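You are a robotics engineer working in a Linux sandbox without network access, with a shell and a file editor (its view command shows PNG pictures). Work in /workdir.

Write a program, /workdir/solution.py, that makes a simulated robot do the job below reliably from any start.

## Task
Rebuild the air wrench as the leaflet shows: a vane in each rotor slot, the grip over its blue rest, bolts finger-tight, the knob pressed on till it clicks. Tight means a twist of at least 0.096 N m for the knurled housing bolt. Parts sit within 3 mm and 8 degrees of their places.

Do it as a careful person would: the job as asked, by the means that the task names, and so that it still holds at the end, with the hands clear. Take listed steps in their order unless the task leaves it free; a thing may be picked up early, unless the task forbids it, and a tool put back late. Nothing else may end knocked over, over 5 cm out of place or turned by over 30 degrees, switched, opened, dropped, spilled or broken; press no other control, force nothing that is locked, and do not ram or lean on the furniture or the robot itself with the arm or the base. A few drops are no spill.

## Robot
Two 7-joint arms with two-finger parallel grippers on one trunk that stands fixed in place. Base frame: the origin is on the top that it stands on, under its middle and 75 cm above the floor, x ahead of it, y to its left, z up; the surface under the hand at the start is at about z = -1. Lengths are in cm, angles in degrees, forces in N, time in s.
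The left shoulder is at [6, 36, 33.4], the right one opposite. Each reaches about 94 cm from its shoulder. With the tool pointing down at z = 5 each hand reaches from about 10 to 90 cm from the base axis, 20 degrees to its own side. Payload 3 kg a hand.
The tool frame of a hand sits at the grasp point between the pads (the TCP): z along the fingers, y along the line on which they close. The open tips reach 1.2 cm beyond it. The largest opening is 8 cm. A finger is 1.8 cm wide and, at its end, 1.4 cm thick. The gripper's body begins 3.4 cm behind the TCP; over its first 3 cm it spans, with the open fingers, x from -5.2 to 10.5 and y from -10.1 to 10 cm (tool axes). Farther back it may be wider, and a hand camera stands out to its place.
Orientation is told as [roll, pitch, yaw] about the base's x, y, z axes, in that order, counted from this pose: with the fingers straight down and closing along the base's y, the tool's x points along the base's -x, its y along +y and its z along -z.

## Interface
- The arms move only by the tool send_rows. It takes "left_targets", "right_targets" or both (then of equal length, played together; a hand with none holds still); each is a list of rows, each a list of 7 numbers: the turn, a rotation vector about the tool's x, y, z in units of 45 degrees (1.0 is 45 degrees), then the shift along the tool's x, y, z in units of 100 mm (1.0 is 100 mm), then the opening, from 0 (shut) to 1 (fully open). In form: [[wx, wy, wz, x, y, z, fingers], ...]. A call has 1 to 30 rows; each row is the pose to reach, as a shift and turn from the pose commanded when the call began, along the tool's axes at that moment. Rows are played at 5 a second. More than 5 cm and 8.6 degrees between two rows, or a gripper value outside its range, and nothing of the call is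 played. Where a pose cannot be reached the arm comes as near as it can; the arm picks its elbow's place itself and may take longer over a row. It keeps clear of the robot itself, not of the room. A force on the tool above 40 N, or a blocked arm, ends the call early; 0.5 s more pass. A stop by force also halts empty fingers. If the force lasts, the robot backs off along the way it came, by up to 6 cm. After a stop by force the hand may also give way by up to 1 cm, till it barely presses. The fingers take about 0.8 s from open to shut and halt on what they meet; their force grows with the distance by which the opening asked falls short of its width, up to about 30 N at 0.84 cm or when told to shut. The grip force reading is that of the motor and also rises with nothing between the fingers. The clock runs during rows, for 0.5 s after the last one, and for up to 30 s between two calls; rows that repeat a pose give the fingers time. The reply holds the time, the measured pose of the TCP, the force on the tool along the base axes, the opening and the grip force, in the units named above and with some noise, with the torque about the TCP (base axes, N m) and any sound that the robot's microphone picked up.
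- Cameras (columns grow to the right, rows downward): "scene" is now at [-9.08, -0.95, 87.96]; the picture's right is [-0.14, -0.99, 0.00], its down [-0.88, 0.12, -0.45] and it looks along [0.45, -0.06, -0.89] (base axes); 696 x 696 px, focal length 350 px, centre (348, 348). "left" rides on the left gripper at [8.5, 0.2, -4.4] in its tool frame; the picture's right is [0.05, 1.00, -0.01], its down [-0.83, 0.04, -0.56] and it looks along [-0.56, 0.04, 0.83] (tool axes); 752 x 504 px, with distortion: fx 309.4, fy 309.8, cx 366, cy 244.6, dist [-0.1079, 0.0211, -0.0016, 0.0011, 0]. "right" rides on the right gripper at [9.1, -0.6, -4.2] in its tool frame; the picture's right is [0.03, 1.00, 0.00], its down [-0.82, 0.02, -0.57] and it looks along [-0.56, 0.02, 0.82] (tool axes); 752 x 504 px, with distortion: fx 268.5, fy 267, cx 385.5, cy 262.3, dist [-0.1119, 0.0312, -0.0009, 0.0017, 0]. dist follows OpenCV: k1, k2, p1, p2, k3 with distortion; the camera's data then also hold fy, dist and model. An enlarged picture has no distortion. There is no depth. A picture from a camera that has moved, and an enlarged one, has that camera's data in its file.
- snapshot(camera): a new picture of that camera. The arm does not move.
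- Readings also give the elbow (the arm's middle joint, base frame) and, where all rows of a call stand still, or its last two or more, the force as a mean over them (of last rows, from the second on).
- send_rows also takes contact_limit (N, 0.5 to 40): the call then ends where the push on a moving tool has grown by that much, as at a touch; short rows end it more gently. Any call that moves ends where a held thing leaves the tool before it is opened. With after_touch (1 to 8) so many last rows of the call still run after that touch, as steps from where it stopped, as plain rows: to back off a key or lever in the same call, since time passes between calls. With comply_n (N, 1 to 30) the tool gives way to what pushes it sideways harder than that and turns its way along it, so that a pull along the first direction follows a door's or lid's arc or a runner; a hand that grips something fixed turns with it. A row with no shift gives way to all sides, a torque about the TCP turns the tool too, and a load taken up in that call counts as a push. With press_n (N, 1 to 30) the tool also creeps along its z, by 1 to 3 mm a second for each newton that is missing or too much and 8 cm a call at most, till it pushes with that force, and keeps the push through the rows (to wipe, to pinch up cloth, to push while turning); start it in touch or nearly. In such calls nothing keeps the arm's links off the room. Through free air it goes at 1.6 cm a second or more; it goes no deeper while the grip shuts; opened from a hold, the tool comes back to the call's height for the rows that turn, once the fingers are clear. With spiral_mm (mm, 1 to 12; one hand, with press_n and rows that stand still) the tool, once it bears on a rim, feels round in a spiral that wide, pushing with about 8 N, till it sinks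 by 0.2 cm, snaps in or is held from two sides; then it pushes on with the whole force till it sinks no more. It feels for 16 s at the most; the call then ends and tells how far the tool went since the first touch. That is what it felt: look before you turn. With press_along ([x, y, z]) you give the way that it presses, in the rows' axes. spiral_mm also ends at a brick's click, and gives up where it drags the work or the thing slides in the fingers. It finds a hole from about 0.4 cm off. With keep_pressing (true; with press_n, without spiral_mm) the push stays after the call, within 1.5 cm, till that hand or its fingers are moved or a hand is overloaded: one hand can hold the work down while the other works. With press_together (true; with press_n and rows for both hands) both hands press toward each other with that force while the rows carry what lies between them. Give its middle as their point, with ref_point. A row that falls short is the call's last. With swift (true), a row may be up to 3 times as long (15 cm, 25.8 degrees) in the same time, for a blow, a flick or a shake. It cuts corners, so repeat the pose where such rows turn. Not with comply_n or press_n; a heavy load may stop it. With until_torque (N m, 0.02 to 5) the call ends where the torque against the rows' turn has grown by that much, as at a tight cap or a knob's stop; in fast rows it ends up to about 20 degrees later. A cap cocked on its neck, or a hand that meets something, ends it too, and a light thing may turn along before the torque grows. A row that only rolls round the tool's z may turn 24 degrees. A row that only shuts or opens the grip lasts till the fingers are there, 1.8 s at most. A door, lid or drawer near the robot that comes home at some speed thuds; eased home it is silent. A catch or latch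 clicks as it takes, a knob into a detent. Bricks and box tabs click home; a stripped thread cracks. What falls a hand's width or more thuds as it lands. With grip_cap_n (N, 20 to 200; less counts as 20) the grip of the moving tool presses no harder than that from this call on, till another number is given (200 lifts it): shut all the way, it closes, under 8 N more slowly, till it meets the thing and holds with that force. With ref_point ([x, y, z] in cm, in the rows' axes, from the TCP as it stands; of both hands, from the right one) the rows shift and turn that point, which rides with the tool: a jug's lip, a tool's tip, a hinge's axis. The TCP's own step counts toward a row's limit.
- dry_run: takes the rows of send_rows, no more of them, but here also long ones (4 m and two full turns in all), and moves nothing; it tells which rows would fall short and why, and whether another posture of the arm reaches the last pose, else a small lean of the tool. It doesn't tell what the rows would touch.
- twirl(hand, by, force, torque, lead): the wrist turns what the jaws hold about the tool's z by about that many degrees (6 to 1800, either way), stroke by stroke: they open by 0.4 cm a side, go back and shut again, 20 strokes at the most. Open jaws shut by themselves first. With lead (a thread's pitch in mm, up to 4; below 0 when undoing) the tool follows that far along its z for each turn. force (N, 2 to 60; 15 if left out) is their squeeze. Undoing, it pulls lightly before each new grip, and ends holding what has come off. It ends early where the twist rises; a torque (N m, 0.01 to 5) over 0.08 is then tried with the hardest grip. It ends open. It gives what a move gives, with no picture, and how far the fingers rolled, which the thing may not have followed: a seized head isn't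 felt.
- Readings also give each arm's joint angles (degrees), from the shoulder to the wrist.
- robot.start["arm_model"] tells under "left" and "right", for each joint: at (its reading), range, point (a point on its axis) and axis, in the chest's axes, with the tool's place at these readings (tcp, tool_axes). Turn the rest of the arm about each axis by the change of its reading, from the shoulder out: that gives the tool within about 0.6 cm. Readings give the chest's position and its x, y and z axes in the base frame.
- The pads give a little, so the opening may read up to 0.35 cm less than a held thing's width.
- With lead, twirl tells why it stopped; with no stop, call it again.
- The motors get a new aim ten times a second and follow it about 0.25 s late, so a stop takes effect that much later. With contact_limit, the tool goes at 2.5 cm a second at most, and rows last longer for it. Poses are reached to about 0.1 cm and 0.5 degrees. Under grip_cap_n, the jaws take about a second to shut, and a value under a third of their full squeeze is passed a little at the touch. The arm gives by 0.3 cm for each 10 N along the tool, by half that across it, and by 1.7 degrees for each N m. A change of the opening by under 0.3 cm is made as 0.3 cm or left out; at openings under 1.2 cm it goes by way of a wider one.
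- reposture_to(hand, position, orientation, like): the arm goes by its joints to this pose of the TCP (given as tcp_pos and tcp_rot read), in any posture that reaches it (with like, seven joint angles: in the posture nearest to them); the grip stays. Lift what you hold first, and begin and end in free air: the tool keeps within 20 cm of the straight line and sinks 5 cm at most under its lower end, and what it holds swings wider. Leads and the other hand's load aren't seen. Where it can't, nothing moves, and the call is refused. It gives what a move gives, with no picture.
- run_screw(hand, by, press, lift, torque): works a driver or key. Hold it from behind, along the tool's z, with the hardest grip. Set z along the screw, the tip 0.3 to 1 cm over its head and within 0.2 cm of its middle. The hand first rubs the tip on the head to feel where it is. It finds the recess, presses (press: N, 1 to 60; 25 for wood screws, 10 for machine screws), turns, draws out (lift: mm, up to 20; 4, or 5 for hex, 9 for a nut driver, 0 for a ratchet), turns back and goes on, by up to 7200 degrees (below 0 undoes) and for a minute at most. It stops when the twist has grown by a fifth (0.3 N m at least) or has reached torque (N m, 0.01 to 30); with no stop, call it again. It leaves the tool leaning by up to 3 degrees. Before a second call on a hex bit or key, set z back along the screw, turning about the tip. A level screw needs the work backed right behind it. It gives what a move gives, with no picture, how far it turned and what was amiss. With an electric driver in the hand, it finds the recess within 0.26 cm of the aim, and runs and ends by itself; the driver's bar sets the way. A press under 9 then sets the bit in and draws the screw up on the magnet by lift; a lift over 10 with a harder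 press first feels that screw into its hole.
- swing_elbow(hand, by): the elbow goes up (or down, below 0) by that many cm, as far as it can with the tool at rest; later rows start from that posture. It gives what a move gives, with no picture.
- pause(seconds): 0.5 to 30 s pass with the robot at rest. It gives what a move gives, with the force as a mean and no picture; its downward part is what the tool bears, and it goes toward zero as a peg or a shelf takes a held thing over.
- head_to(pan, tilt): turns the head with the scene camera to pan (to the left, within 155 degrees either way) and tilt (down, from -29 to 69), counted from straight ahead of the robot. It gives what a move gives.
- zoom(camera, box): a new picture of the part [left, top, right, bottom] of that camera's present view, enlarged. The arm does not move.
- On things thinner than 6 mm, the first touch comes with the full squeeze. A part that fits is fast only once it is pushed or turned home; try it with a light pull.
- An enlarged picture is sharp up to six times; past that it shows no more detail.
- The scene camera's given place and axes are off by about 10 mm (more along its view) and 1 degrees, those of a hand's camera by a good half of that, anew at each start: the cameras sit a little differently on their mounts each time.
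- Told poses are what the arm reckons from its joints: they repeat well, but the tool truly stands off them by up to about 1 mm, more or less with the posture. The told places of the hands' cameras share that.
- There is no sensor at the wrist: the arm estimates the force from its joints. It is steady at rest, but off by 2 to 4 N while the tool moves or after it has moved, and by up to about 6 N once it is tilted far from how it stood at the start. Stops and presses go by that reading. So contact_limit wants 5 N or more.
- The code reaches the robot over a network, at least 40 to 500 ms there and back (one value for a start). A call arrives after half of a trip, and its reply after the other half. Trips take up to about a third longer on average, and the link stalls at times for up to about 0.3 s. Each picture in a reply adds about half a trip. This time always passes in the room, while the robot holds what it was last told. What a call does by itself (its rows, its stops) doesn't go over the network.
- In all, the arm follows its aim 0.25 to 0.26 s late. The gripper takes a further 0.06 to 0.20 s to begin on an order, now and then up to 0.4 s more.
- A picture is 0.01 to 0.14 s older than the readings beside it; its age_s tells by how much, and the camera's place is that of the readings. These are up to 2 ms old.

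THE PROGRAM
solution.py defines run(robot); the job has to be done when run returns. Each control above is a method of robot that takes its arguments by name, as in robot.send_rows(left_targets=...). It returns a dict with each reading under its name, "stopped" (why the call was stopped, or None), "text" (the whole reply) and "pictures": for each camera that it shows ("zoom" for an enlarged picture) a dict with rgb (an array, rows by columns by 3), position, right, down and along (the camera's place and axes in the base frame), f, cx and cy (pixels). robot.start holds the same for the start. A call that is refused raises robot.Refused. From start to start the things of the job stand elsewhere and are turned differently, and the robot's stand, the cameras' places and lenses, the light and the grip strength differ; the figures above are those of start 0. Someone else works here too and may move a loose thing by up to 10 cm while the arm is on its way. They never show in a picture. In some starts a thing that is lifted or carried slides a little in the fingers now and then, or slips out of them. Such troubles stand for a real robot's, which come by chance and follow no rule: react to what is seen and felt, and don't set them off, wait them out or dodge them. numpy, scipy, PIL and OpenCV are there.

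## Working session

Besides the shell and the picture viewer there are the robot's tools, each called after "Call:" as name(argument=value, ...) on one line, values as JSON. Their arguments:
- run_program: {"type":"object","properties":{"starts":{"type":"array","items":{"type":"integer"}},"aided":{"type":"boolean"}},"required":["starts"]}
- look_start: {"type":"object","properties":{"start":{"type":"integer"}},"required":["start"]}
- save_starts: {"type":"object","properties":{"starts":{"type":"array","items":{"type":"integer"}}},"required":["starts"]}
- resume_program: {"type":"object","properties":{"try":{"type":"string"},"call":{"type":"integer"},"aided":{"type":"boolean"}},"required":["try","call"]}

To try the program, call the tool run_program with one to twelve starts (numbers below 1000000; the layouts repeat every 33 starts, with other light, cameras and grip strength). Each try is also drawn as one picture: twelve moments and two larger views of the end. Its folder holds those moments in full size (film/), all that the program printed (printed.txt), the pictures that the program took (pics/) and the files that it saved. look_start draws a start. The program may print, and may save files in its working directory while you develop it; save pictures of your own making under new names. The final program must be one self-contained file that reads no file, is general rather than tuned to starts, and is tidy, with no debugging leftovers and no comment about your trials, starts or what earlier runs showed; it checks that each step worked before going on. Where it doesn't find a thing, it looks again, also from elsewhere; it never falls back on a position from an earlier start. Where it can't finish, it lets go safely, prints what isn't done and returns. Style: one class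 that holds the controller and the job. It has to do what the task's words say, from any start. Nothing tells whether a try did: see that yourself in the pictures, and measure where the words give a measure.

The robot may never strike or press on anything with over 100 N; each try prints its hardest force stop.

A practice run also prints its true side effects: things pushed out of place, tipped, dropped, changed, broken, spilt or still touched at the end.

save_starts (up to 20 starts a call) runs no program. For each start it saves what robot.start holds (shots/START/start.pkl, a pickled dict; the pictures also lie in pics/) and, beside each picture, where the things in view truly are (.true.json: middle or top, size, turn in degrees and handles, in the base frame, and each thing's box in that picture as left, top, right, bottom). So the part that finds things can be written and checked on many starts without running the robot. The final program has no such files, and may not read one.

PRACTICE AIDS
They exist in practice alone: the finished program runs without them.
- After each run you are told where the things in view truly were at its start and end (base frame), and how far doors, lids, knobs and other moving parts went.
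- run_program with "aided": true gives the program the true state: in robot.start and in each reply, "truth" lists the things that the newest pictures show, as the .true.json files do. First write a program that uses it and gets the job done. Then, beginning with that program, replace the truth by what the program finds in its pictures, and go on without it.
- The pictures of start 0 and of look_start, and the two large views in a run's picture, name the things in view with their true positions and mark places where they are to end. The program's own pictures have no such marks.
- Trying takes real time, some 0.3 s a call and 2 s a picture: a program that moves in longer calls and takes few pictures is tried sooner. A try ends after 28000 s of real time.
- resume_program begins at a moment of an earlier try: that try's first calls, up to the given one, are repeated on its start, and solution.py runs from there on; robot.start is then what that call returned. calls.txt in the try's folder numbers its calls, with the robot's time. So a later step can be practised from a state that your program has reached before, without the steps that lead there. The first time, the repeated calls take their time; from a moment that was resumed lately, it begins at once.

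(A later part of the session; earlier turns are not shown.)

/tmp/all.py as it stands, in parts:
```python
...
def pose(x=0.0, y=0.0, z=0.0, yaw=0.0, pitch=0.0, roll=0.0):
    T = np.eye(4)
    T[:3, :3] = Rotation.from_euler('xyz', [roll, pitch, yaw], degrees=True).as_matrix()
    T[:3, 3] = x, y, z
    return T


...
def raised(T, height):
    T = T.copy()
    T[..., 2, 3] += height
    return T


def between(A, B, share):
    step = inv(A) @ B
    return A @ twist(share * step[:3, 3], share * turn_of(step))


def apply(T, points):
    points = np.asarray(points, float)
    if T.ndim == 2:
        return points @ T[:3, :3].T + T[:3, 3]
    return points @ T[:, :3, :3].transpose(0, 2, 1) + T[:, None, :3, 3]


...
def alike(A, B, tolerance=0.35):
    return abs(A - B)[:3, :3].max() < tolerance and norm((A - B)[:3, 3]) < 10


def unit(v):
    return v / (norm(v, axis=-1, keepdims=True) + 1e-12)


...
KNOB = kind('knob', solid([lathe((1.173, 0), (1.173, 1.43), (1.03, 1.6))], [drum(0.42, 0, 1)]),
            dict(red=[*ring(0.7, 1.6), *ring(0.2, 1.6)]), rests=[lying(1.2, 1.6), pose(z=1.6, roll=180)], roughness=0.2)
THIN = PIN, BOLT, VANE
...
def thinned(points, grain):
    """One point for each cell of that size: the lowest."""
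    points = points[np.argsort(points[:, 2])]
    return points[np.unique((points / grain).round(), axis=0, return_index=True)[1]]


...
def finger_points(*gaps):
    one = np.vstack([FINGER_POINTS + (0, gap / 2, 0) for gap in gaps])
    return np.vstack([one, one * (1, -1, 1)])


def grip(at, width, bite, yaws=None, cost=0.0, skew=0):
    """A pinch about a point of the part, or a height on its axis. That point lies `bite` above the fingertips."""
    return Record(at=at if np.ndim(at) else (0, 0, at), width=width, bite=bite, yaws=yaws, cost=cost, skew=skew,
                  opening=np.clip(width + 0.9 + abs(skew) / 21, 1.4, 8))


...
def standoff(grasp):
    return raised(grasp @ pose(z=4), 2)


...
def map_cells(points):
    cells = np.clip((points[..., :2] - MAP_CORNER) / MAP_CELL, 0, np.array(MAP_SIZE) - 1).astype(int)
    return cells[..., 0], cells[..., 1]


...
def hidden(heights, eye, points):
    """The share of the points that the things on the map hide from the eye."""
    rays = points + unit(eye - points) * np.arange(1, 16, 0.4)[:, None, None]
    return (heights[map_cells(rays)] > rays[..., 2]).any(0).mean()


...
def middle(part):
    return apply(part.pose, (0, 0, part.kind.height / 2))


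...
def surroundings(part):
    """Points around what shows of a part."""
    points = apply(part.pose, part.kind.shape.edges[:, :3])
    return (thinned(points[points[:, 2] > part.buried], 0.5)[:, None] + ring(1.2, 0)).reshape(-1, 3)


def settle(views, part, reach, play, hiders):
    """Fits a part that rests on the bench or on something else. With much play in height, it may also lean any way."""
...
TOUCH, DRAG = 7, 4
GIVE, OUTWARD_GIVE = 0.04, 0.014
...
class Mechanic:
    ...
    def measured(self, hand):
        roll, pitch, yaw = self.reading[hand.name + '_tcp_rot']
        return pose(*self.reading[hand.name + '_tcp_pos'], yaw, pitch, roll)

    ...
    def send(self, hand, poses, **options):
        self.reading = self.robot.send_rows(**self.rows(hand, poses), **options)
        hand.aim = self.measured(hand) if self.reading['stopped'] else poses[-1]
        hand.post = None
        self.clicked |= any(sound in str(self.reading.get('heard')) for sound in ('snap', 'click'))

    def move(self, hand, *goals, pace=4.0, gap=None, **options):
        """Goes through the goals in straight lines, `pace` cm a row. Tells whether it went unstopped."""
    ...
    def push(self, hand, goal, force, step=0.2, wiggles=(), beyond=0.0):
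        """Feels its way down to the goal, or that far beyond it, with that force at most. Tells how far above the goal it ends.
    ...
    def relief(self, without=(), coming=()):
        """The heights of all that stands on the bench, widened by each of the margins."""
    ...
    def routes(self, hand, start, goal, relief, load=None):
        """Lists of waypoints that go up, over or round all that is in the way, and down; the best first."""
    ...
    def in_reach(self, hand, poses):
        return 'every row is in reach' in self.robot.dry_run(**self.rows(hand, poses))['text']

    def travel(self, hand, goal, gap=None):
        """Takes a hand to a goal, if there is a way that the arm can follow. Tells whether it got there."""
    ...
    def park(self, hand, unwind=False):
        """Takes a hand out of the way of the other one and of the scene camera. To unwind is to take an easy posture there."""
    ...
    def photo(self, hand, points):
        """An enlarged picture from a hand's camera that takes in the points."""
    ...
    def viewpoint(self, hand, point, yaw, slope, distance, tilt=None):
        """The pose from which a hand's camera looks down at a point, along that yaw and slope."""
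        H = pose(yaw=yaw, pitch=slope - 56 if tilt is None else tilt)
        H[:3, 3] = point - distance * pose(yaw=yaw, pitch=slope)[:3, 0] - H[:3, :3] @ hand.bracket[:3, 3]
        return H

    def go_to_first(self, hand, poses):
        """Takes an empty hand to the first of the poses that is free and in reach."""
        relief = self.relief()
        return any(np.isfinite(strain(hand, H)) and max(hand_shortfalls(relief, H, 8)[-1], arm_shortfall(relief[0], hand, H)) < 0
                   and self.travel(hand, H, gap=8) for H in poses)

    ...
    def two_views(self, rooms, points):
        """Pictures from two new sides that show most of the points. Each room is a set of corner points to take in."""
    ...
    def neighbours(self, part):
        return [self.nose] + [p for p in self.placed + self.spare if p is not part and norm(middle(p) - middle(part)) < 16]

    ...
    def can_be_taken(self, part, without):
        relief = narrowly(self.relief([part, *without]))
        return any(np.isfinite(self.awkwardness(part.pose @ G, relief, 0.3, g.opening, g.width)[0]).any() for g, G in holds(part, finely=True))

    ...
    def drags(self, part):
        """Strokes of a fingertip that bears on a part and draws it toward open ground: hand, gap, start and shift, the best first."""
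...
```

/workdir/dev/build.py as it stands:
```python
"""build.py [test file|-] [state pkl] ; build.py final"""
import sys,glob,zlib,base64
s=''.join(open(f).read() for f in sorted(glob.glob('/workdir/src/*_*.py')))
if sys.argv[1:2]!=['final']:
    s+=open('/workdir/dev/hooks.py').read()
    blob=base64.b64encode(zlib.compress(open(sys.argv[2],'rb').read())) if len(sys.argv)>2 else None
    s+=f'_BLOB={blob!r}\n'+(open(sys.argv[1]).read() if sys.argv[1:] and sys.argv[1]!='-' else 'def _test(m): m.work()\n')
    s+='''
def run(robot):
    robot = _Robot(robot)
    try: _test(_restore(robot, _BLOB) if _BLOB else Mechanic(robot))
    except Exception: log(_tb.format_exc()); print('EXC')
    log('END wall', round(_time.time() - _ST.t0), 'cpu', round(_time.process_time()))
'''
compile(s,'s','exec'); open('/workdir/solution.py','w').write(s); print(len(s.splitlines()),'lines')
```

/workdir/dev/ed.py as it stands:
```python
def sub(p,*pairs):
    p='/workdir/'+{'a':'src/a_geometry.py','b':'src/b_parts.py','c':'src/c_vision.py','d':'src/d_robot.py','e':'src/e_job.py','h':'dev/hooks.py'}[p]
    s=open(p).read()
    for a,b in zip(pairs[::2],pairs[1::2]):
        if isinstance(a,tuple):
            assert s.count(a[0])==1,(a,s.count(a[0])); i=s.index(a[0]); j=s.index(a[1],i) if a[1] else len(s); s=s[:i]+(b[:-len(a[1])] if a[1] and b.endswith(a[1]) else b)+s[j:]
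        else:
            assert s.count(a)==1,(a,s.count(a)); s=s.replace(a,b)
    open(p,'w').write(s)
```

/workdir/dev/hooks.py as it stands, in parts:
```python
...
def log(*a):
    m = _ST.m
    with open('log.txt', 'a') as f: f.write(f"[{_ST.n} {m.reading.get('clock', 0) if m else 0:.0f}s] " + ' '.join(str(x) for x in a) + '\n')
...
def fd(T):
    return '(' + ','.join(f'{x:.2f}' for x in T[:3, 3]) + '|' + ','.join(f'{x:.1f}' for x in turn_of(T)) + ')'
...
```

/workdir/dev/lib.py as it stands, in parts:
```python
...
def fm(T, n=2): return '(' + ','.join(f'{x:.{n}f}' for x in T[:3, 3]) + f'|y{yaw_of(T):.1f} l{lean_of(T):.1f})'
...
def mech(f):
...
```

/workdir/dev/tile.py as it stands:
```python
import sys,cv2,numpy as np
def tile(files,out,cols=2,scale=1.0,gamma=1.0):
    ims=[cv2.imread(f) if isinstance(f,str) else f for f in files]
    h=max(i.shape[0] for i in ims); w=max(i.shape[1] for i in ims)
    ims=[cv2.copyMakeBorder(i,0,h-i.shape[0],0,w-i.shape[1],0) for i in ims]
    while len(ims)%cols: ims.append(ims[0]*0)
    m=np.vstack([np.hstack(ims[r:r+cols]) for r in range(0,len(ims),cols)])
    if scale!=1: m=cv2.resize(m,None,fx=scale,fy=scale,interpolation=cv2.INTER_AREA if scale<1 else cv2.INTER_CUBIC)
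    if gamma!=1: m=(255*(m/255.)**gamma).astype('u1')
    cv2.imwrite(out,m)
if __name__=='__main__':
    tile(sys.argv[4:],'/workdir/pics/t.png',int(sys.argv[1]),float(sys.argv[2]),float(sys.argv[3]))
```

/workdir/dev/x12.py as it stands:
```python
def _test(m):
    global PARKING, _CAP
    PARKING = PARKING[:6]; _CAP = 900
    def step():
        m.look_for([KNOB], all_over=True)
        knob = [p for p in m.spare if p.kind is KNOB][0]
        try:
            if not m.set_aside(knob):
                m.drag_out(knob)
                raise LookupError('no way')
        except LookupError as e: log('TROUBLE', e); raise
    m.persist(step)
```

```bash
cd /workdir/dev; grep -v "  dry\|reposture\|find_parts" ../runs/042_start17/log.txt | cut -c1-220 | head -24; grep -c "  dry" ../runs/042_start17/log.txt; grep "  dry" ../runs/042_start17/log.txt | head -8 | cut -c1-250
```

```text
[89 167s] ASIDE knob
[93 176s] plan knob (16.68,34.08,-0.86|y-0.0 l0.1) left cost 15.0 w2.35 pick (17.2,34.0,1.5|y-9.9 l58.0) put (52.2,46.5,1.5|y70.0 l58.0) lift 0.00
[98 183s] close True (16.65,33.88,-0.91|y-0.1 l0.2) chg (-0.03,-0.19,-0.05|-0.1,-0.1,-0.1) sup 0.29
[99 183s]    send_rows left {} [17.52, 33.77, 4.16] F [1.6, -2.3, -0.7] gap 3.21 None {'left hand out of reach, approached as far as the arm can': "row 2 (row 2: the arm would meet the robot's body; short by 0.4 cm and 0
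[100 184s] TROUBLE the arm cannot carry the knob from this posture
[119 205s] ASIDE knob
[121 205s] plan knob (16.68,34.08,-0.86|y-0.0 l0.1) left cost 15.0 w2.35 pick (17.2,34.0,1.5|y-9.9 l58.0) put (52.2,46.5,1.5|y70.0 l58.0) lift 0.00
[126 228s] close True (16.66,33.87,-0.89|y-0.2 l0.3) chg (-0.02,-0.21,-0.03|-0.1,-0.2,-0.2) sup 0.28
[127 228s]    send_rows left {} [17.5, 33.66, 4.21] F [3.2, -1.4, -0.2] gap 3.23 None {'left hand out of reach, approached as far as the arm can': "row 2 (row 2: the arm would meet the robot's body; short by 0.3 cm and 0
[128 230s] TROUBLE the arm cannot carry the knob from this posture
[146 246s] ASIDE knob
[148 246s] plan knob (16.68,34.08,-0.86|y-0.0 l0.1) left cost 15.0 w2.35 pick (17.2,34.0,1.5|y-9.9 l58.0) put (52.2,46.5,1.5|y70.0 l58.0) lift 0.00
[153 271s] close True (16.64,33.87,-0.91|y-0.2 l0.3) chg (-0.04,-0.21,-0.05|-0.1,-0.3,-0.2) sup 0.28
[154 271s]    send_rows left {} [17.52, 33.79, 4.09] F [2.8, -1.2, 0.2] gap 3.28 None {'left hand out of reach, approached as far as the arm can': "row 2 (row 2: the arm would meet the robot's body; short by 0.4 cm and 0
[155 272s] TROUBLE the arm cannot carry the knob from this posture
[173 289s] ASIDE knob
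[175 289s] plan knob (16.68,34.08,-0.86|y-0.0 l0.1) left cost 15.0 w2.35 pick (17.2,34.0,1.5|y-9.9 l58.0) put (52.2,46.5,1.5|y70.0 l58.0) lift 0.00
[180 313s] close True (16.65,33.88,-0.88|y-0.2 l0.3) chg (-0.03,-0.20,-0.02|-0.1,-0.2,-0.2) sup 0.29
[181 313s]    send_rows left {} [17.59, 33.76, 4.14] F [1.7, -1.1, -0.8] gap 3.25 None {'left hand out of reach, approached as far as the arm can': "row 2 (row 2: the arm would meet the robot's body; short by 0.4 cm and 
[182 314s] TROUBLE the arm cannot carry the knob from this posture
[201 339s] ASIDE knob
[203 339s] plan knob (16.68,34.08,-0.86|y-0.0 l0.1) left cost 15.0 w2.35 pick (17.2,34.0,1.5|y-9.9 l58.0) put (52.2,46.5,1.5|y70.0 l58.0) lift 0.00
[208 364s] close True (16.66,33.87,-0.88|y-0.3 l0.4) chg (-0.02,-0.21,-0.02|-0.1,-0.3,-0.3) sup 0.28
[209 364s]    send_rows left {} [17.54, 33.66, 4.22] F [3.3, -0.8, -0.5] gap 3.25 None {'left hand out of reach, approached as far as the arm can': "row 2 (row 2: the arm would meet the robot's body; short by 0.4 cm and 
6
[100 184s]   dry left left hand would fall short: row 1, 2 (row 1: the arm would meet the robot's body; short by 2.4 cm and 0.0 degrees; another posture of the arm reaches the last pose)
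[128 230s]   dry left left hand would fall short: row 1, 2 (row 1: the arm would meet the robot's body; short by 2.3 cm and 0.0 degrees; another posture of the arm reaches the last pose)
[155 272s]   dry left left hand would fall short: row 1, 2 (row 1: the arm would meet the robot's body; short by 2.5 cm and 0.0 degrees; another posture of the arm reaches the last pose)
[182 314s]   dry left left hand would fall short: row 1, 2 (row 1: the arm would meet the robot's body; short by 2.7 cm and 0.0 degrees; another posture of the arm reaches the last pose)
[210 365s]   dry left left hand would fall short: row 1, 2 (row 1: the arm would meet the robot's body; short by 2.7 cm and 0.0 degrees; another posture of the arm reaches the last pose)
[238 413s]   dry left left hand would fall short: row 1, 2 (row 1: the arm would meet the robot's body; short by 2.5 cm and 0.0 degrees; another posture of the arm reaches the last pose)
```

```bash
cd /workdir/dev; cat > e21.py <<'EOF'
from ed import sub
sub('e','''    def plan(self, part, path, finely=False):''','''    def approach(self, way, relief):
        return [*self.routes(way.hand, way.hand.aim, standoff(way.pick), relief)[0], way.pick]

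    def plan(self, part, path, finely=False):''',
'''            there = [*self.routes(hand, hand.aim, standoff(way.pick), relief)[0], way.pick]
            put = raised(way.put, way.lift)
''','''            there, put = self.approach(way, relief), raised(way.put, way.lift)
''',
'''        around, spot, heights, views = surroundings(part), apply(part.pose, way.grip.at), self.relief([part])[0], []''',
'''        around, spot, relief, views = surroundings(part), apply(part.pose, way.grip.at), self.relief([part]), []''',
'''            return hidden(heights, (H @ hand.bracket)[:3, 3], bare)''','''            return hidden(relief[0], (H @ hand.bracket)[:3, 3], bare)''',
'''        if not self.travel(hand, over, gap=way.grip.opening + 0.6):''','''        if not self.in_reach(hand, self.approach(way, relief) + way.onward):
            self.park(hand, unwind=True)
        if not self.travel(hand, over, gap=way.grip.opening + 0.6):''')
EOF
python3 e21.py; python3 build.py x12.py ../runs/039_start17/s00_165.1.pkl
```

```text
2244 lines
```

Call:
resume_program(try="039_start17", call=88)

```text
start 17: the program ran to its end; ended at 444 s after 200 calls; force stops 0; side effects: none; picture: runs/043_start17/film.png
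truly, at the start (base frame, cm): motor bearing middle [43.0, 6.0, -0.5], turned -92.0 degrees; brass front plate middle [29.3, 46.4, -0.5], turned 32.0 degrees; slotted rotor middle [52.9, -21.0, 3.1], turned -33.0 degrees; dark motor cylinder middle [42.4, 32.5, 1.3], turned 98.0 degrees; silver rear plate middle [15.2, 4.8, -0.1], turned -40.0 degrees; motor bearing middle [27.7, 10.6, -0.5], turned 70.0 degrees; teal wrench housing middle [29.9, -39.0, 1.9], turned 83.0 degrees; black back cover middle [49.7, -32.6, 0.4], turned 108.0 degrees; knurled housing bolt middle [23.2, -22.6, 4.0], turned -94.0 degrees; knurled housing bolt middle [23.0, -26.6, 4.0], turned -94.0 degrees; knurled housing bolt middle [22.7, -30.6, 4.0], turned -94.0 degrees; red power knob middle [16.6, 33.9, -0.1], turned -84.0 degrees; leaflet middle [59.1, 9.3, 12.2], turned -85.0 degrees
truly, at the end (base frame, cm): motor bearing middle [43.0, 6.0, -0.5], turned -92.0 degrees; brass front plate middle [29.3, 46.4, -0.5], turned 32.0 degrees; slotted rotor middle [52.9, -21.0, 3.1], turned -33.0 degrees; dark motor cylinder middle [42.4, 32.5, 1.3], turned 98.0 degrees; silver rear plate middle [15.2, 4.8, -0.1], turned -40.0 degrees; motor bearing middle [27.7, 10.6, -0.5], turned 70.0 degrees; teal wrench housing middle [29.9, -39.0, 1.9], turned 83.0 degrees; knurled housing bolt middle [23.2, -22.6, 4.0], turned -94.0 degrees; knurled housing bolt middle [23.0, -26.6, 4.0], turned -94.0 degrees; knurled housing bolt middle [22.7, -30.6, 4.0], turned -94.0 degrees; red power knob middle [16.6, 33.9, -0.1], turned -84.0 degrees; leaflet middle [59.1, 9.3, 12.2], turned -85.0 degrees
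EXC
```

```bash
cd /workdir/dev; grep -v "find_parts" ../runs/043_start17/log.txt | sed 's/{.hand.*like/like/' | cut -c1-210 | head -44
```

```text
[89 167s] ASIDE knob
[93 176s] plan knob (16.68,34.08,-0.86|y-0.0 l0.1) left cost 15.0 w2.35 pick (17.2,34.0,1.5|y-9.9 l58.0) put (52.2,46.5,1.5|y70.0 l58.0) lift 0.00
[99 184s] close True (16.64,33.89,-0.91|y-0.2 l0.3) chg (-0.04,-0.18,-0.05|-0.1,-0.2,-0.2) sup 0.30
[100 184s]    send_rows left {} [17.46, 33.76, 4.13] F [2.2, 0.3, 0.0] gap 3.21 None {'left hand out of reach, approached as far as the arm can': "row 2 (row 2: the arm would meet the robot's body; short by 0.4
[101 186s]   dry left left hand would fall short: row 1, 2 (row 1: the arm would meet the robot's body; short by 2.2 cm and 0.0 degrees; another posture of the arm reaches the last pose)
[101 186s] TROUBLE the arm cannot carry the knob from this posture
[107 195s]    reposture_to right like': [-20, -10, 0, 120, 0, 65, -20]} [50.15, -52.08, 40.0] F [1.3, 2.1, -0.3] gap 8.0 None 
[112 204s]    reposture_to left like': [-20, -10, 0, 120, 0, 65, -20]} [50.15, 52.08, 39.98] F [1.3, -0.7, 0.8] gap 8.0 None 
[120 206s] ASIDE knob
[122 206s] plan knob (16.68,34.08,-0.86|y-0.0 l0.1) left cost 15.0 w2.35 pick (17.2,34.0,1.5|y-9.9 l58.0) put (52.2,46.5,1.5|y70.0 l58.0) lift 0.00
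[128 231s] close True (16.64,33.89,-0.90|y-0.2 l0.3) chg (-0.04,-0.19,-0.04|-0.1,-0.2,-0.2) sup 0.28
[129 231s]    send_rows left {} [17.55, 33.74, 4.26] F [2.7, 0.0, 1.1] gap 3.23 None {'left hand out of reach, approached as far as the arm can': "row 2 (row 2: the arm would meet the robot's body; short by 0.5
[130 233s]   dry left left hand would fall short: row 1, 2 (row 1: the arm would meet the robot's body; short by 2.8 cm and 0.0 degrees; another posture of the arm reaches the last pose)
[130 233s] TROUBLE the arm cannot carry the knob from this posture
[135 240s]    reposture_to right like': [12, -10, 0, 120, 0, 65, -20]} [51.96, -26.24, 40.0] F [1.8, -0.1, -1.2] gap 8.0 None 
[140 249s]    reposture_to left like': [12, -10, 0, 120, 0, 65, -20]} [51.96, 26.23, 39.99] F [0.8, -0.9, 0.1] gap 8.0 None 
[148 251s] ASIDE knob
[150 251s] plan knob (16.68,34.08,-0.86|y0.0 l0.1) left cost 15.0 w2.35 pick (17.2,34.0,1.5|y-9.9 l58.0) put (52.2,46.5,1.5|y70.0 l58.0) lift 0.00
[156 276s] close True (16.63,33.89,-0.91|y-0.1 l0.2) chg (-0.05,-0.19,-0.05|-0.1,-0.2,-0.1) sup 0.29
[157 276s]    send_rows left {} [17.6, 33.81, 4.24] F [2.0, -0.2, -0.1] gap 3.28 None {'left hand out of reach, approached as far as the arm can': "row 2 (row 2: the arm would meet the robot's body; short by 0.
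[158 277s]   dry left left hand would fall short: row 1, 2 (row 1: the arm would meet the robot's body; short by 2.6 cm and 0.0 degrees; another posture of the arm reaches the last pose)
[158 277s] TROUBLE the arm cannot carry the knob from this posture
[163 284s]    reposture_to right like': [-20, -10, 0, 120, 0, 65, -20]} [50.17, -52.07, 40.05] F [0.7, 0.5, 0.8] gap 8.0 None 
[168 293s]    reposture_to left like': [-20, -10, 0, 120, 0, 65, -20]} [50.18, 52.05, 39.99] F [-0.2, -0.8, 0.8] gap 8.0 None 
[176 295s] ASIDE knob
[178 295s] plan knob (16.68,34.08,-0.86|y0.0 l0.1) left cost 15.0 w2.35 pick (17.2,34.0,1.5|y-9.9 l58.0) put (52.2,46.5,1.5|y70.0 l58.0) lift 0.00
[184 319s] close True (16.65,33.87,-0.90|y-0.2 l0.3) chg (-0.03,-0.21,-0.04|-0.1,-0.3,-0.2) sup 0.29
[185 319s]    send_rows left {} [17.52, 33.75, 4.2] F [0.8, -0.7, -0.3] gap 3.25 None {'left hand out of reach, approached as far as the arm can': "row 2 (row 2: the arm would meet the robot's body; short by 0.
[186 320s]   dry left left hand would fall short: row 1, 2 (row 1: the arm would meet the robot's body; short by 2.3 cm and 0.0 degrees; another posture of the arm reaches the last pose)
[186 320s] TROUBLE the arm cannot carry the knob from this posture
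[191 328s]    reposture_to right like': [-65, -10, 0, 120, 0, 65, -20]} [25.88, -78.59, 39.98] F [1.4, -0.2, 0.1] gap 8.0 None 
[197 339s]    reposture_to left like': [-65, -10, 0, 120, 0, 65, -20]} [25.85, 78.57, 39.97] F [1.5, -0.4, -0.5] gap 7.96 None 
[205 341s] ASIDE knob
[207 341s] plan knob (16.67,34.08,-0.86|y-0.0 l0.1) left cost 15.0 w2.35 pick (17.2,34.0,1.5|y-9.9 l58.0) put (52.2,46.5,1.5|y70.0 l58.0) lift 0.00
[213 368s] close True (16.64,33.87,-0.90|y-0.3 l0.4) chg (-0.03,-0.20,-0.03|-0.0,-0.4,-0.3) sup 0.27
[214 368s]    send_rows left {} [17.57, 33.77, 4.13] F [1.0, 1.0, -0.3] gap 3.25 None {'left hand out of reach, approached as far as the arm can': "row 2 (row 2: the arm would meet the robot's body; short by 0.
[215 370s]   dry left left hand would fall short: row 1, 2 (row 1: the arm would meet the robot's body; short by 2.4 cm and 0.0 degrees; another posture of the arm reaches the last pose)
[215 370s] TROUBLE the arm cannot carry the knob from this posture
[221 379s]    reposture_to right like': [12, -10, 0, 120, 0, 65, -20]} [51.99, -26.22, 40.0] F [1.2, -0.1, 0.7] gap 8.0 None 
[226 390s]    reposture_to left like': [12, -10, 0, 120, 0, 65, -20]} [51.98, 26.22, 40.03] F [-0.1, -0.6, -0.2] gap 7.96 None 
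[234 391s] ASIDE knob
[236 391s]   dry left left hand would fall short: row 9, 10 (row 9: the arm would meet the robot's body; short by 17.6 cm and 0.0 degrees; another posture of the arm reaches the last pose)
[238 391s]   dry left left hand would fall short: row 9, 10 (row 9: the arm would meet the robot's body; short by 17.6 cm and 0.0 degrees; another posture of the arm reaches the last pose)
[240 391s]   dry left left hand would fall short: row 9, 10 (row 9: the arm would meet the robot's body; short by 17.6 cm and 0.0 degrees; another posture of the arm reaches the last pose)
```

```bash
cd /workdir/dev; cat > e22.py <<'EOF'
from ed import sub
sub('d','heights[from_arm < 9.8] = 16','heights[from_arm < 10.3] = 16')
sub('e','''        targets = np.vstack([thinned(points * (1, 1, 0), 0.6 if part.kind in THIN else 1.5), points.mean(0) * (1, 1, 0)])''',
'''        targets = thinned(points * (1, 1, 0), 0.6 if part.kind in THIN else np.ptp(points, axis=0).max() / 6)''')
EOF
python3 e22.py; cat > t42.py <<'EOF'
from lib import *
m=mech('../runs/039_start17/s00_165.1.pkl')
k=[p for p in m.spare if p.kind is KNOB][0]; print(fm(k.pose), m.can_be_taken(k,[]))
t=time.time(); r=m.drags(k); print(len(r),time.time()-t)
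seen=[]
for h,gap,S,v in r:
    if any(h is a and alike(S,b,.15) for a,b in seen): continue
    seen.append((h,S))
    P=apply(S,finger_points(gap)); P=P[norm(P[:,:2]-k.pose[:2,3],axis=1)<1.17]; low=P[P[:,2]<P[:,2].min()+.05]
    print(h.name,gap,fm(S),v.round(1),'contact',(low.mean(0)-k.pose[:3,3]).round(2))
    if len(seen)>9: break
EOF
export OMP_NUM_THREADS=1; python3 t42.py
```

```text
(16.68,34.08,-0.86|y-0.0 l0.1) False
697 4.217738628387451
left 8 (19.89,30.00,2.02|y25.9 l60.0) [ 7.7 -0.5  0. ] contact [0.56 0.04 1.5 ]
left 8 (21.34,36.39,2.02|y-49.1 l60.0) [ 7.7 -0.5  0. ] contact [ 0.6  -0.44  1.5 ]
left 4 (19.18,35.46,2.02|y-34.1 l60.0) [7.3 2.4 0. ] contact [ 0.49 -0.54  1.5 ]
left 0 (17.93,32.78,2.02|y10.9 l60.0) [ 7.7 -0.5  0. ] contact [ 0.48 -0.41  1.5 ]
left 4 (18.62,36.26,2.02|y-19.1 l60.0) [ 5.  -5.8  0. ] contact [ 0.49 -0.21  1.5 ]
left 0 (17.83,34.07,2.02|y-4.1 l60.0) [6.6 2.2 0. ] contact [0.56 0.04 1.5 ]
left 8 (21.24,30.84,2.02|y40.9 l60.0) [ 2.4 -7.3  0. ] contact [0.83 0.17 1.5 ]
left 8 (22.27,35.04,2.02|y-64.1 l60.0) [0.  0.7 0. ] contact [ 0.7  -0.76  1.5 ]
```

```bash
cd /workdir/dev; grep -n "from_arm < 10.3" ../src/d_robot.py; python3 build.py x12.py ../runs/039_start17/s00_165.1.pkl
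```

```text
127:        heights[from_arm < 10.3] = 16
2244 lines
```

Call:
resume_program(try="039_start17", call=88)

```text
start 17: the program ran to its end; ended at 414 s after 144 calls; force stops 0; side effects: none; picture: runs/044_start17/film.png
truly, at the start (base frame, cm): motor bearing middle [43.0, 6.0, -0.5], turned -92.0 degrees; brass front plate middle [29.3, 46.4, -0.5], turned 32.0 degrees; slotted rotor middle [52.9, -21.0, 3.1], turned -33.0 degrees; dark motor cylinder middle [42.4, 32.5, 1.3], turned 98.0 degrees; silver rear plate middle [15.2, 4.8, -0.1], turned -40.0 degrees; motor bearing middle [27.7, 10.6, -0.5], turned 70.0 degrees; teal wrench housing middle [29.9, -39.0, 1.9], turned 83.0 degrees; black back cover middle [49.7, -32.6, 0.4], turned 108.0 degrees; knurled housing bolt middle [23.2, -22.6, 4.0], turned -94.0 degrees; knurled housing bolt middle [23.0, -26.6, 4.0], turned -94.0 degrees; knurled housing bolt middle [22.7, -30.6, 4.0], turned -94.0 degrees; red power knob middle [16.6, 33.9, -0.1], turned -84.0 degrees; leaflet middle [59.1, 9.3, 12.2], turned -85.0 degrees
truly, at the end (base frame, cm): motor bearing middle [43.0, 6.0, -0.5], turned -92.0 degrees; brass front plate middle [29.3, 46.4, -0.5], turned 32.0 degrees; slotted rotor middle [52.9, -21.0, 3.1], turned -33.0 degrees; dark motor cylinder middle [42.4, 32.5, 1.3], turned 98.0 degrees; rotor vane middle [24.8, 18.8, 1.8], turned -17.0 degrees; rotor vane middle [24.5, 13.2, 1.8], turned -4.0 degrees; rotor vane middle [24.3, 9.8, 1.8], turned -4.0 degrees; rotor vane middle [24.0, 6.3, 1.8], turned -4.0 degrees; rotor vane middle [23.8, 2.8, 1.8], turned -4.0 degrees; rotor vane middle [23.6, -0.7, 1.8], turned -4.0 degrees; silver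 rear plate middle [15.2, 4.8, -0.1], turned -40.0 degrees; motor bearing middle [27.7, 10.6, -0.5], turned 70.0 degrees; teal wrench housing middle [29.9, -39.0, 1.9], turned 83.0 degrees; black back cover middle [49.7, -32.6, 0.4], turned 108.0 degrees; knurled housing bolt middle [23.2, -22.6, 4.0], turned -94.0 degrees; knurled housing bolt middle [23.0, -26.6, 4.0], turned -94.0 degrees
EXC
```

```bash
cd /workdir/dev; grep -v "reposture" ../runs/044_start17/log.txt | sed 's/find_parts.*\(kno([^ ]* [^ ]*\).*/\1/' | cut -c1-240 | head -24
```

```text
[89 167s] ASIDE knob
[89 167s] NOTE drags 697 [[-32.4, -21.3, -6.1], [-32.4, -21.3, -4.5]] ('left', 8, '(-28.59,-17.78,-3.19|y120.0 l60.0)', [0.0, 7.7, 0.0])
[103 196s]   push 3N left 0.53: -3.50/-0 -3.75/3 -3.73/1 xy [-28.1  -18.64] F [ 2. -1.  2.]
[107 206s] TROUBLE the knob has been drawn into the open
[125 222s] kno(16.2,34.1,-0.9|y0.0 l0.2)0.44
[125 222s] ASIDE knob
[125 222s] NOTE drags 372 [[-32.4, -21.8, -6.1], [-32.4, -21.8, -4.5]] ('left', 0, '(-31.03,-20.30,-3.19|y90.0 l60.0)', [-7.1, 2.9, -0.0])
[129 243s]    send_rows left {} [17.35, 32.76, 15.24] F [1.9, -2.3, -0.1] gap 0.0 None {'left hand out of reach, approached as far as the arm can': "row 9 (row 9: the arm would meet the robot's body; short by 2.6 cm and 0.0 degrees)"}
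[142 260s]   push 3N left 0.36: -3.45/-1 -3.82/5 -3.84/-0 xy [-34.44 -20.57] F [ 4.  0. 10.]
[146 271s] TROUBLE the knob has been drawn into the open
[165 289s] kno(16.1,34.3,-0.9|y0.0 l0.2)0.43
[165 289s] ASIDE knob
[165 289s] NOTE drags 157 [[-32.6, -21.9, -6.1], [-32.6, -21.9, -4.5]] ('left', 8, '(-35.46,-16.89,-3.26|y45.0 l60.0)', [5.4, 5.4, 0.0])
[176 321s]   push 3N left 0.52: -3.60/-1 -3.83/4 -3.78/1 xy [-36.26 -17.66] F [ 1. -2.  8.]
[180 332s] TROUBLE the knob has been drawn into the open
[198 351s] kno(15.5,34.6,-0.9|y-0.0 l0.1)0.43
[198 351s] ASIDE knob
[198 351s] NOTE drags 0 [[-32.8, -22.5, -6.1], [-32.8, -22.5, -4.5]]
[198 351s] TROUBLE no way
[214 380s] kno(15.5,34.6,-0.9|y-0.0 l0.1)0.42
[214 380s] ASIDE knob
[214 380s] NOTE drags 0 [[-32.8, -22.5, -6.1], [-32.8, -22.5, -4.5]]
[214 380s] TROUBLE no way
[232 413s] kno(15.5,34.6,-0.9|y-0.0 l0.1)0.43
```

```bash
cd /workdir/dev; cat > x13.py <<'EOF'
def _test(m):
    knob = [p for p in m.spare if p.kind is KNOB][0]
    knob.pose = pose(16.65, 33.88, -0.9)
    hand, gap, start, shift = m.drags(knob)[0]
    other = m.other(hand)
    log('post', m.go_to_first(other, [m.viewpoint(other, middle(knob), yaw, 25, d, tilt=-20) for yaw in (100, 110, 120) for d in (45, 55)]))
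    log(hand.name, gap, fm(start), shift, m.travel(hand, raised(start, 3), gap))
    m.move(hand, raised(start, 0.4), pace=0.5, contact_limit=TOUCH)
    m.push(hand, raised(start, -0.5), 3, 0.1)
    pressed = raised(hand.aim, -DRAG * GIVE); ims = []
    for s in (0, 0.4, 0.8, 1.2, 1.6, 2, 2.6, 3.2):
        m.send(hand, [between(hand.aim, pose(*s * unit(shift)) @ pressed, 0.5), *[pose(*s * unit(shift)) @ pressed] * 2])
        log(s, fd(m.measured(hand) @ inv(hand.aim)), (m.measured(hand) - hand.aim)[:3, 3].round(2), m.reading[hand.name + '_ft_force'])
        ims.append(cv2.resize(m.photo(other, surroundings(knob)).rgb[..., ::-1], (376, 252)))
    cv2.imwrite('drag.png', np.vstack([np.hstack(ims[:4]), np.hstack(ims[4:])]))
EOF
python3 build.py x13.py ../runs/039_start17/s00_165.1.pkl
```

```text
2247 lines
```

Call:
resume_program(try="039_start17", call=88)

```text
start 17: the program ran to its end; ended at 212 s after 31 calls; force stops 0; side effects: none; picture: runs/045_start17/film.png
truly, at the start (base frame, cm): motor bearing middle [43.0, 6.0, -0.5], turned -92.0 degrees; brass front plate middle [29.3, 46.4, -0.5], turned 32.0 degrees; slotted rotor middle [52.9, -21.0, 3.1], turned -33.0 degrees; dark motor cylinder middle [42.4, 32.5, 1.3], turned 98.0 degrees; silver rear plate middle [15.2, 4.8, -0.1], turned -40.0 degrees; motor bearing middle [27.7, 10.6, -0.5], turned 70.0 degrees; teal wrench housing middle [29.9, -39.0, 1.9], turned 83.0 degrees; black back cover middle [49.7, -32.6, 0.4], turned 108.0 degrees; knurled housing bolt middle [23.2, -22.6, 4.0], turned -94.0 degrees; knurled housing bolt middle [23.0, -26.6, 4.0], turned -94.0 degrees; knurled housing bolt middle [22.7, -30.6, 4.0], turned -94.0 degrees; red power knob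 middle [16.6, 33.9, -0.1], turned -84.0 degrees; leaflet middle [59.1, 9.3, 12.2], turned -85.0 degrees
truly, at the end (base frame, cm): motor bearing middle [43.0, 6.0, -0.5], turned -92.0 degrees; brass front plate middle [29.3, 46.4, -0.5], turned 32.0 degrees; slotted rotor middle [52.9, -21.0, 3.1], turned -33.0 degrees; dark motor cylinder middle [42.4, 32.5, 1.3], turned 98.0 degrees; rotor vane middle [24.8, 18.8, 1.8], turned -17.0 degrees; rotor vane middle [24.5, 13.2, 1.8], turned -4.0 degrees; rotor vane middle [24.3, 9.8, 1.8], turned -4.0 degrees; rotor vane middle [24.0, 6.3, 1.8], turned -4.0 degrees; rotor vane middle [23.8, 2.8, 1.8], turned -4.0 degrees; rotor vane middle [23.6, -0.7, 1.8], turned -4.0 degrees; silver rear plate middle [15.2, 4.8, -0.1], turned -40.0 degrees; motor bearing middle [27.7, 10.6, -0.5], turned 70.0 degrees; teal wrench housing middle [29.9, -39.0, 1.9], turned 83.0 degrees; knurled housing bolt middle [23.2, -22.6, 4.0], turned -94.0 degrees; knurled housing bolt middle [23.0, -26.6, 4.0], turned -94.0 degrees; knurled housing bolt middle [22.7, -30.6, 4.0], turned -94.0 degrees
```

```bash
cd /workdir/dev; cut -c1-200 ../runs/045_start17/log.txt
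```

```text
[89 167s] NOTE drags 696 [[-32.2, -21.3, -6.1], [-32.2, -21.3, -4.5]] ('left', 0, '(-32.40,-19.81,-3.23|y60.0 l60.0)', [0.0, 7.7, 0.0])
[91 174s] post True
[92 174s]   dry left left hand would fall short: row 12 (row 12: the arm would meet the robot's body; short by 11.2 cm and 0.0 degrees; no clear posture reaches the last pose from here; it does with t
[93 174s]   dry left left hand would fall short: row 12 (row 12: the arm would meet the robot's body; short by 11.2 cm and 0.0 degrees; no clear posture reaches the last pose from here; it does with t
[94 174s]   dry left left hand would fall short: row 12 (row 12: the arm would meet the robot's body; short by 11.1 cm and 0.0 degrees; no clear posture reaches the last pose from here; it does with t
[94 174s] left 0 (18.14,33.94,1.98|y-34.1 l60.0) [ 7.68043028 -0.5486262   0.        ] False
[100 195s]    send_rows left {'contact_limit': 7} [19.32, 34.63, 3.7] F [0.5, -0.6, 0.8] gap 8.0 None {'left hand out of reach, approached as far as the arm can': "row 13 (row 13: the arm would meet t
[103 201s]   push 3N left 2.23: -2.13/3 -2.13/5 -1.93/5 xy [-33.68 -19.47] F [ 0. -0.  1.]
[104 203s] 0 (0.13,-0.00,0.25|0.0,0.0,-0.0) [ 0.13 -0.    0.25] [-0.3, 0.1, 0.5]
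[106 204s] 0.4 (0.07,0.02,0.23|0.0,0.0,-0.0) [0.08 0.02 0.23] [-0.4, -0.9, 0.7]
[108 205s] 0.8 (0.09,0.03,0.24|0.0,0.0,-0.0) [0.1  0.02 0.24] [-0.9, -1.8, 1.1]
[110 207s] 1.2 (0.07,0.06,0.24|0.0,0.0,-0.0) [0.08 0.06 0.24] [0.4, -2.5, -0.5]
[112 208s] 1.6 (0.10,-0.04,0.25|0.0,0.0,-0.0) [ 0.11 -0.04  0.25] [1.0, -1.4, -0.3]
[114 210s] 2 (0.07,-0.01,0.23|0.0,0.0,-0.0) [ 0.07 -0.01  0.23] [1.4, -1.6, -0.3]
[116 211s] 2.6 (0.13,0.04,0.21|0.0,0.0,-0.0) [0.13 0.04 0.21] [-0.8, -1.4, -0.6]
[118 212s] 3.2 (0.10,0.02,0.22|0.0,0.0,-0.0) [0.1  0.01 0.22] [-0.3, -1.3, -0.2]
[119 212s] END wall 33 cpu 5
```

View /workdir/runs/045_start17/drag.png

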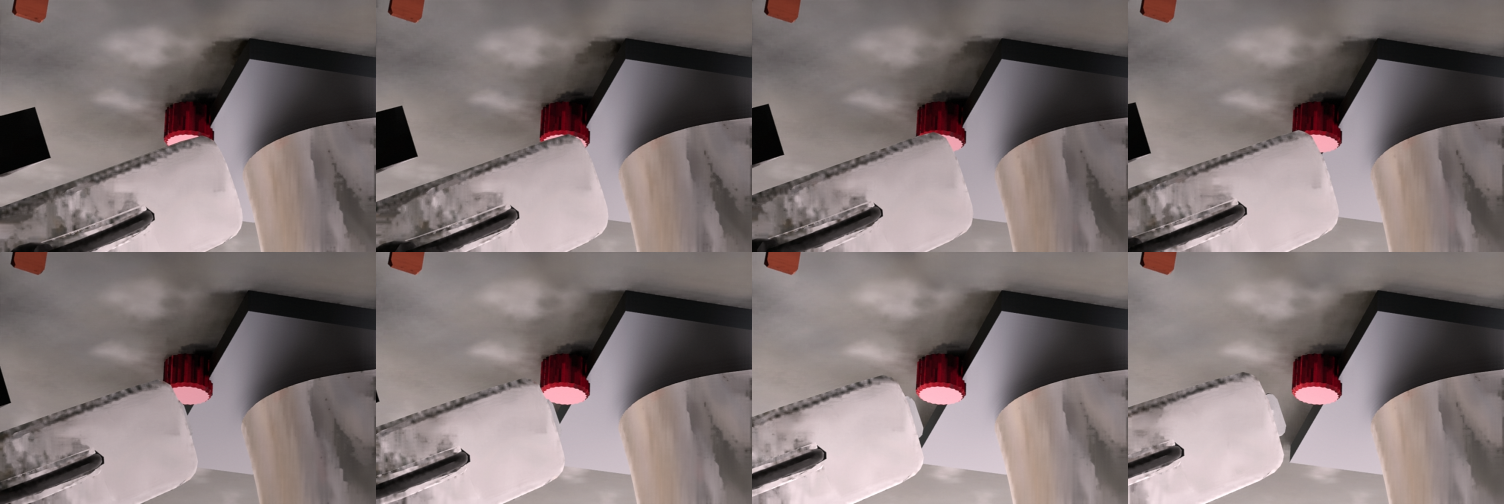

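```bash
cd /workdir/dev; python3 - <<'EOF'
s=open('x13.py').read()
s=s.replace("hand, gap, start, shift = m.drags(knob)[0]\n","ds = m.drags(knob); hand = m.hands[1]; seen = []\n")
s=s.replace("    log(hand.name, gap, fm(start), shift, m.travel(hand, raised(start, 3), gap))\n","""    for h, gap, start, shift in ds:
        if h is not hand or any(alike(start, H, 0.15) for H in seen): continue
        seen.append(start)
        if m.travel(hand, raised(start, 3), gap) and m.in_reach(hand, [start]): break
    log(hand.name, gap, fm(start), shift)
""")
s=s.replace(".rgb[..., ::-1]",".rgb[::-1, ::-1, ::-1]")
open('x13.py','w').write(s)
EOF
python3 build.py x13.py ../runs/039_start17/s00_165.1.pkl
```

```text
2251 lines
```

Call:
resume_program(try="039_start17", call=88)

```text
start 17: the program ran to its end; ended at 201 s after 33 calls; force stops 0; side effects: wrench knob is still touched; picture: runs/046_start17/film.png
truly, at the start (base frame, cm): motor bearing middle [43.0, 6.0, -0.5], turned -92.0 degrees; brass front plate middle [29.3, 46.4, -0.5], turned 32.0 degrees; slotted rotor middle [52.9, -21.0, 3.1], turned -33.0 degrees; dark motor cylinder middle [42.4, 32.5, 1.3], turned 98.0 degrees; silver rear plate middle [15.2, 4.8, -0.1], turned -40.0 degrees; motor bearing middle [27.7, 10.6, -0.5], turned 70.0 degrees; teal wrench housing middle [29.9, -39.0, 1.9], turned 83.0 degrees; black back cover middle [49.7, -32.6, 0.4], turned 108.0 degrees; knurled housing bolt middle [23.2, -22.6, 4.0], turned -94.0 degrees; knurled housing bolt middle [23.0, -26.6, 4.0], turned -94.0 degrees; knurled housing bolt middle [22.7, -30.6, 4.0], turned -94.0 degrees; red power knob middle [16.6, 33.9, -0.1], turned -84.0 degrees; leaflet middle [59.1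, 9.3, 12.2], turned -85.0 degrees
truly, at the end (base frame, cm): motor bearing middle [43.0, 6.0, -0.5], turned -92.0 degrees; brass front plate middle [29.3, 46.4, -0.5], turned 32.0 degrees; slotted rotor middle [52.9, -21.0, 3.1], turned -33.0 degrees; dark motor cylinder middle [42.4, 32.5, 1.3], turned 98.0 degrees; rotor vane middle [24.8, 18.8, 1.8], turned -17.0 degrees; rotor vane middle [24.5, 13.2, 1.8], turned -4.0 degrees; rotor vane middle [24.3, 9.8, 1.8], turned -4.0 degrees; rotor vane middle [24.0, 6.3, 1.8], turned -4.0 degrees; rotor vane middle [23.8, 2.8, 1.8], turned -4.0 degrees; rotor vane middle [23.6, -0.7, 1.8], turned -4.0 degrees; silver rear plate middle [15.2, 4.8, -0.1], turned -40.0 degrees; motor bearing middle [27.7, 10.6, -0.5], turned 70.0 degrees; teal wrench housing middle [29.9, -39.0, 1.9], turned 83.0 degrees; knurled housing bolt middle [23.2, -22.6, 4.0], turned -94.0 degrees; knurled housing bolt middle [23.0, -26.6, 4.0], turned -94.0 degrees; knurled housing bolt middle [22.7, -30.6, 4.0], turned -94.0 degrees
```

```bash
cd /workdir/dev; grep -v "  dry" ../runs/046_start17/log.txt | cut -c1-200
```

```text
[89 167s] NOTE drags 696 [[-32.2, -21.3, -6.1], [-32.2, -21.3, -4.5]] ('left', 0, '(-32.40,-19.81,-3.23|y60.0 l60.0)', [0.0, 7.7, 0.0])
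[91 174s] post True
[98 181s] left 8 (21.31,36.70,1.98|y-49.1 l60.0) [ 7.68043028 -0.5486262   0.        ]
[105 190s]   push 3N left 0.53: -3.54/-0 -3.79/4 -3.76/1 xy [-36.12 -17.52] F [0. 0. 5.]
[106 191s] 0 (0.07,-0.03,0.31|-0.1,0.2,0.1) [0.02 0.01 0.17] [-0.2, 0.6, 4.2]
[108 192s] 0.4 (-0.12,0.03,0.39|-0.3,0.3,-0.1) [-0.07  0.    0.11] [-3.4, 0.4, 3.8]
[110 194s] 0.8 (-0.10,0.04,0.42|-0.3,0.3,-0.1) [-0.04  0.01  0.14] [-3.6, 0.9, 4.9]
[112 195s] 1.2 (-0.10,0.03,0.41|-0.3,0.3,-0.1) [-0.04  0.01  0.12] [-3.1, 0.4, 6.0]
[114 196s] 1.6 (-0.11,0.04,0.38|-0.2,0.3,-0.1) [-0.06  0.02  0.13] [-2.5, 0.7, 4.7]
[116 198s] 2 (-0.12,0.05,0.38|-0.1,0.3,-0.1) [-0.07  0.03  0.15] [-1.9, -0.5, 4.3]
[118 199s] 2.6 (-0.17,0.03,0.43|-0.2,0.4,-0.1) [-0.1   0.    0.12] [-2.4, -1.0, 4.1]
[120 200s] 3.2 (-0.11,0.06,0.42|-0.3,0.3,-0.1) [-0.05  0.03  0.12] [-2.3, -1.8, 4.4]
[121 200s] END wall 34 cpu 6
```

View /workdir/runs/046_start17/drag.png

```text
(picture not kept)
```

```bash
cd /workdir/dev; cat > e23.py <<'EOF'
from ed import sub
sub('e','''            tips = apply(starts, [(0, -aside, -1.2)])[:, 0]
''','''            tips = np.repeat(targets, len(turns), 0)
''',
'''                in_vain = sum(''','''                toppling = np.clip(0.6 * np.ptp(points[:, 2]) + tips @ along - (points @ along).max(), 0, 1) * (part.kind not in THIN)
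                in_vain = sum(''',
'''                    total = (costs[:, alive] - 3 * uphill[alive] + 3 * in_vain + crowding[map_cells(points + shift)].mean()
                             + 12 * blocked - min(length, 3))''','''                    total = ((costs - 3 * uphill + 10 * toppling)[:, alive] + 3 * in_vain + 12 * blocked
                             + crowding[map_cells(points + shift)].mean() - min(length, 3))''',
'''        tried = []
        for hand, gap, start, shift in self.drags(part):''','''        views, tried = self.two_views([surroundings(part)], surroundings(part)) if part.kind not in THIN else [], []
        if views:
            settle(views, part, 0.4, 0.05, self.neighbours(part))
        for hand, gap, start, shift in self.drags(part):''')
EOF
python3 e23.py; export OMP_NUM_THREADS=1; python3 t42.py; python3 build.py x12.py ../runs/039_start17/s00_165.1.pkl
```

```text
(16.68,34.08,-0.86|y-0.0 l0.1) False
692 3.8726954460144043
left 8 (18.12,38.16,2.02|y-4.1 l60.0) [7.3 2.4 0. ] contact [ 0.53 -0.44  1.5 ]
left 4 (18.27,30.68,2.02|y10.9 l60.0) [7.3 2.4 0. ] contact [ 0.44 -0.55  1.5 ]
left 4 (18.96,37.11,2.02|y-19.1 l60.0) [ 5.  -5.8  0. ] contact [0.69 0.23 1.5 ]
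left 8 (19.89,28.81,1.68|y25.9 l60.0) [5.8 5.  0. ] contact [ 0.37 -0.76  1.17]
left 8 (20.60,38.70,2.03|y-34.1 l50.0) [ 2.4 -7.3  0. ] contact [0.67 0.42 1.43]
left 0 (18.24,33.36,2.02|y-49.1 l60.0) [7.3 2.4 0. ] contact [ 0.63 -0.75  1.5 ]
left 8 (21.24,30.84,2.02|y40.9 l60.0) [ 2.4 -7.3  0. ] contact [0.83 0.17 1.5 ]
left 8 (15.54,29.61,2.12|y-34.1 l60.0) [-3.4 -6.9  0. ] contact [ 0.86 -0.47  1.6 ]
2247 lines
```

Call:
resume_program(try="039_start17", call=88)

```text
start 17: the program ran to its end; ended at 382 s after 142 calls; force stops 0; side effects: none; picture: runs/047_start17/film.png
truly, at the start (base frame, cm): motor bearing middle [43.0, 6.0, -0.5], turned -92.0 degrees; brass front plate middle [29.3, 46.4, -0.5], turned 32.0 degrees; slotted rotor middle [52.9, -21.0, 3.1], turned -33.0 degrees; dark motor cylinder middle [42.4, 32.5, 1.3], turned 98.0 degrees; silver rear plate middle [15.2, 4.8, -0.1], turned -40.0 degrees; motor bearing middle [27.7, 10.6, -0.5], turned 70.0 degrees; teal wrench housing middle [29.9, -39.0, 1.9], turned 83.0 degrees; black back cover middle [49.7, -32.6, 0.4], turned 108.0 degrees; knurled housing bolt middle [23.2, -22.6, 4.0], turned -94.0 degrees; knurled housing bolt middle [23.0, -26.6, 4.0], turned -94.0 degrees; knurled housing bolt middle [22.7, -30.6, 4.0], turned -94.0 degrees; red power knob middle [16.6, 33.9, -0.1], turned -84.0 degrees; leaflet middle [59.1, 9.3, 12.2], turned -85.0 degrees
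truly, at the end (base frame, cm): motor bearing middle [43.0, 6.0, -0.5], turned -92.0 degrees; brass front plate middle [29.3, 46.4, -0.5], turned 32.0 degrees; slotted rotor middle [52.9, -21.0, 3.1], turned -33.0 degrees; dark motor cylinder middle [42.4, 32.5, 1.3], turned 98.0 degrees; silver rear plate middle [15.2, 4.8, -0.1], turned -40.0 degrees; motor bearing middle [27.7, 10.6, -0.5], turned 70.0 degrees; teal wrench housing middle [29.9, -39.0, 1.9], turned 83.0 degrees; black back cover middle [49.7, -32.6, 0.4], turned 108.0 degrees; knurled housing bolt middle [23.2, -22.6, 4.0], turned -94.0 degrees; knurled housing bolt middle [23.0, -26.6, 4.0], turned -94.0 degrees; knurled housing bolt middle [22.7, -30.6, 4.0], turned -94.0 degrees; red power knob middle [57.9, -46.0, -0.1], turned 155.0 degrees; leaflet middle [59.1, 9.3, 12.2], turned -85.0 degrees
```

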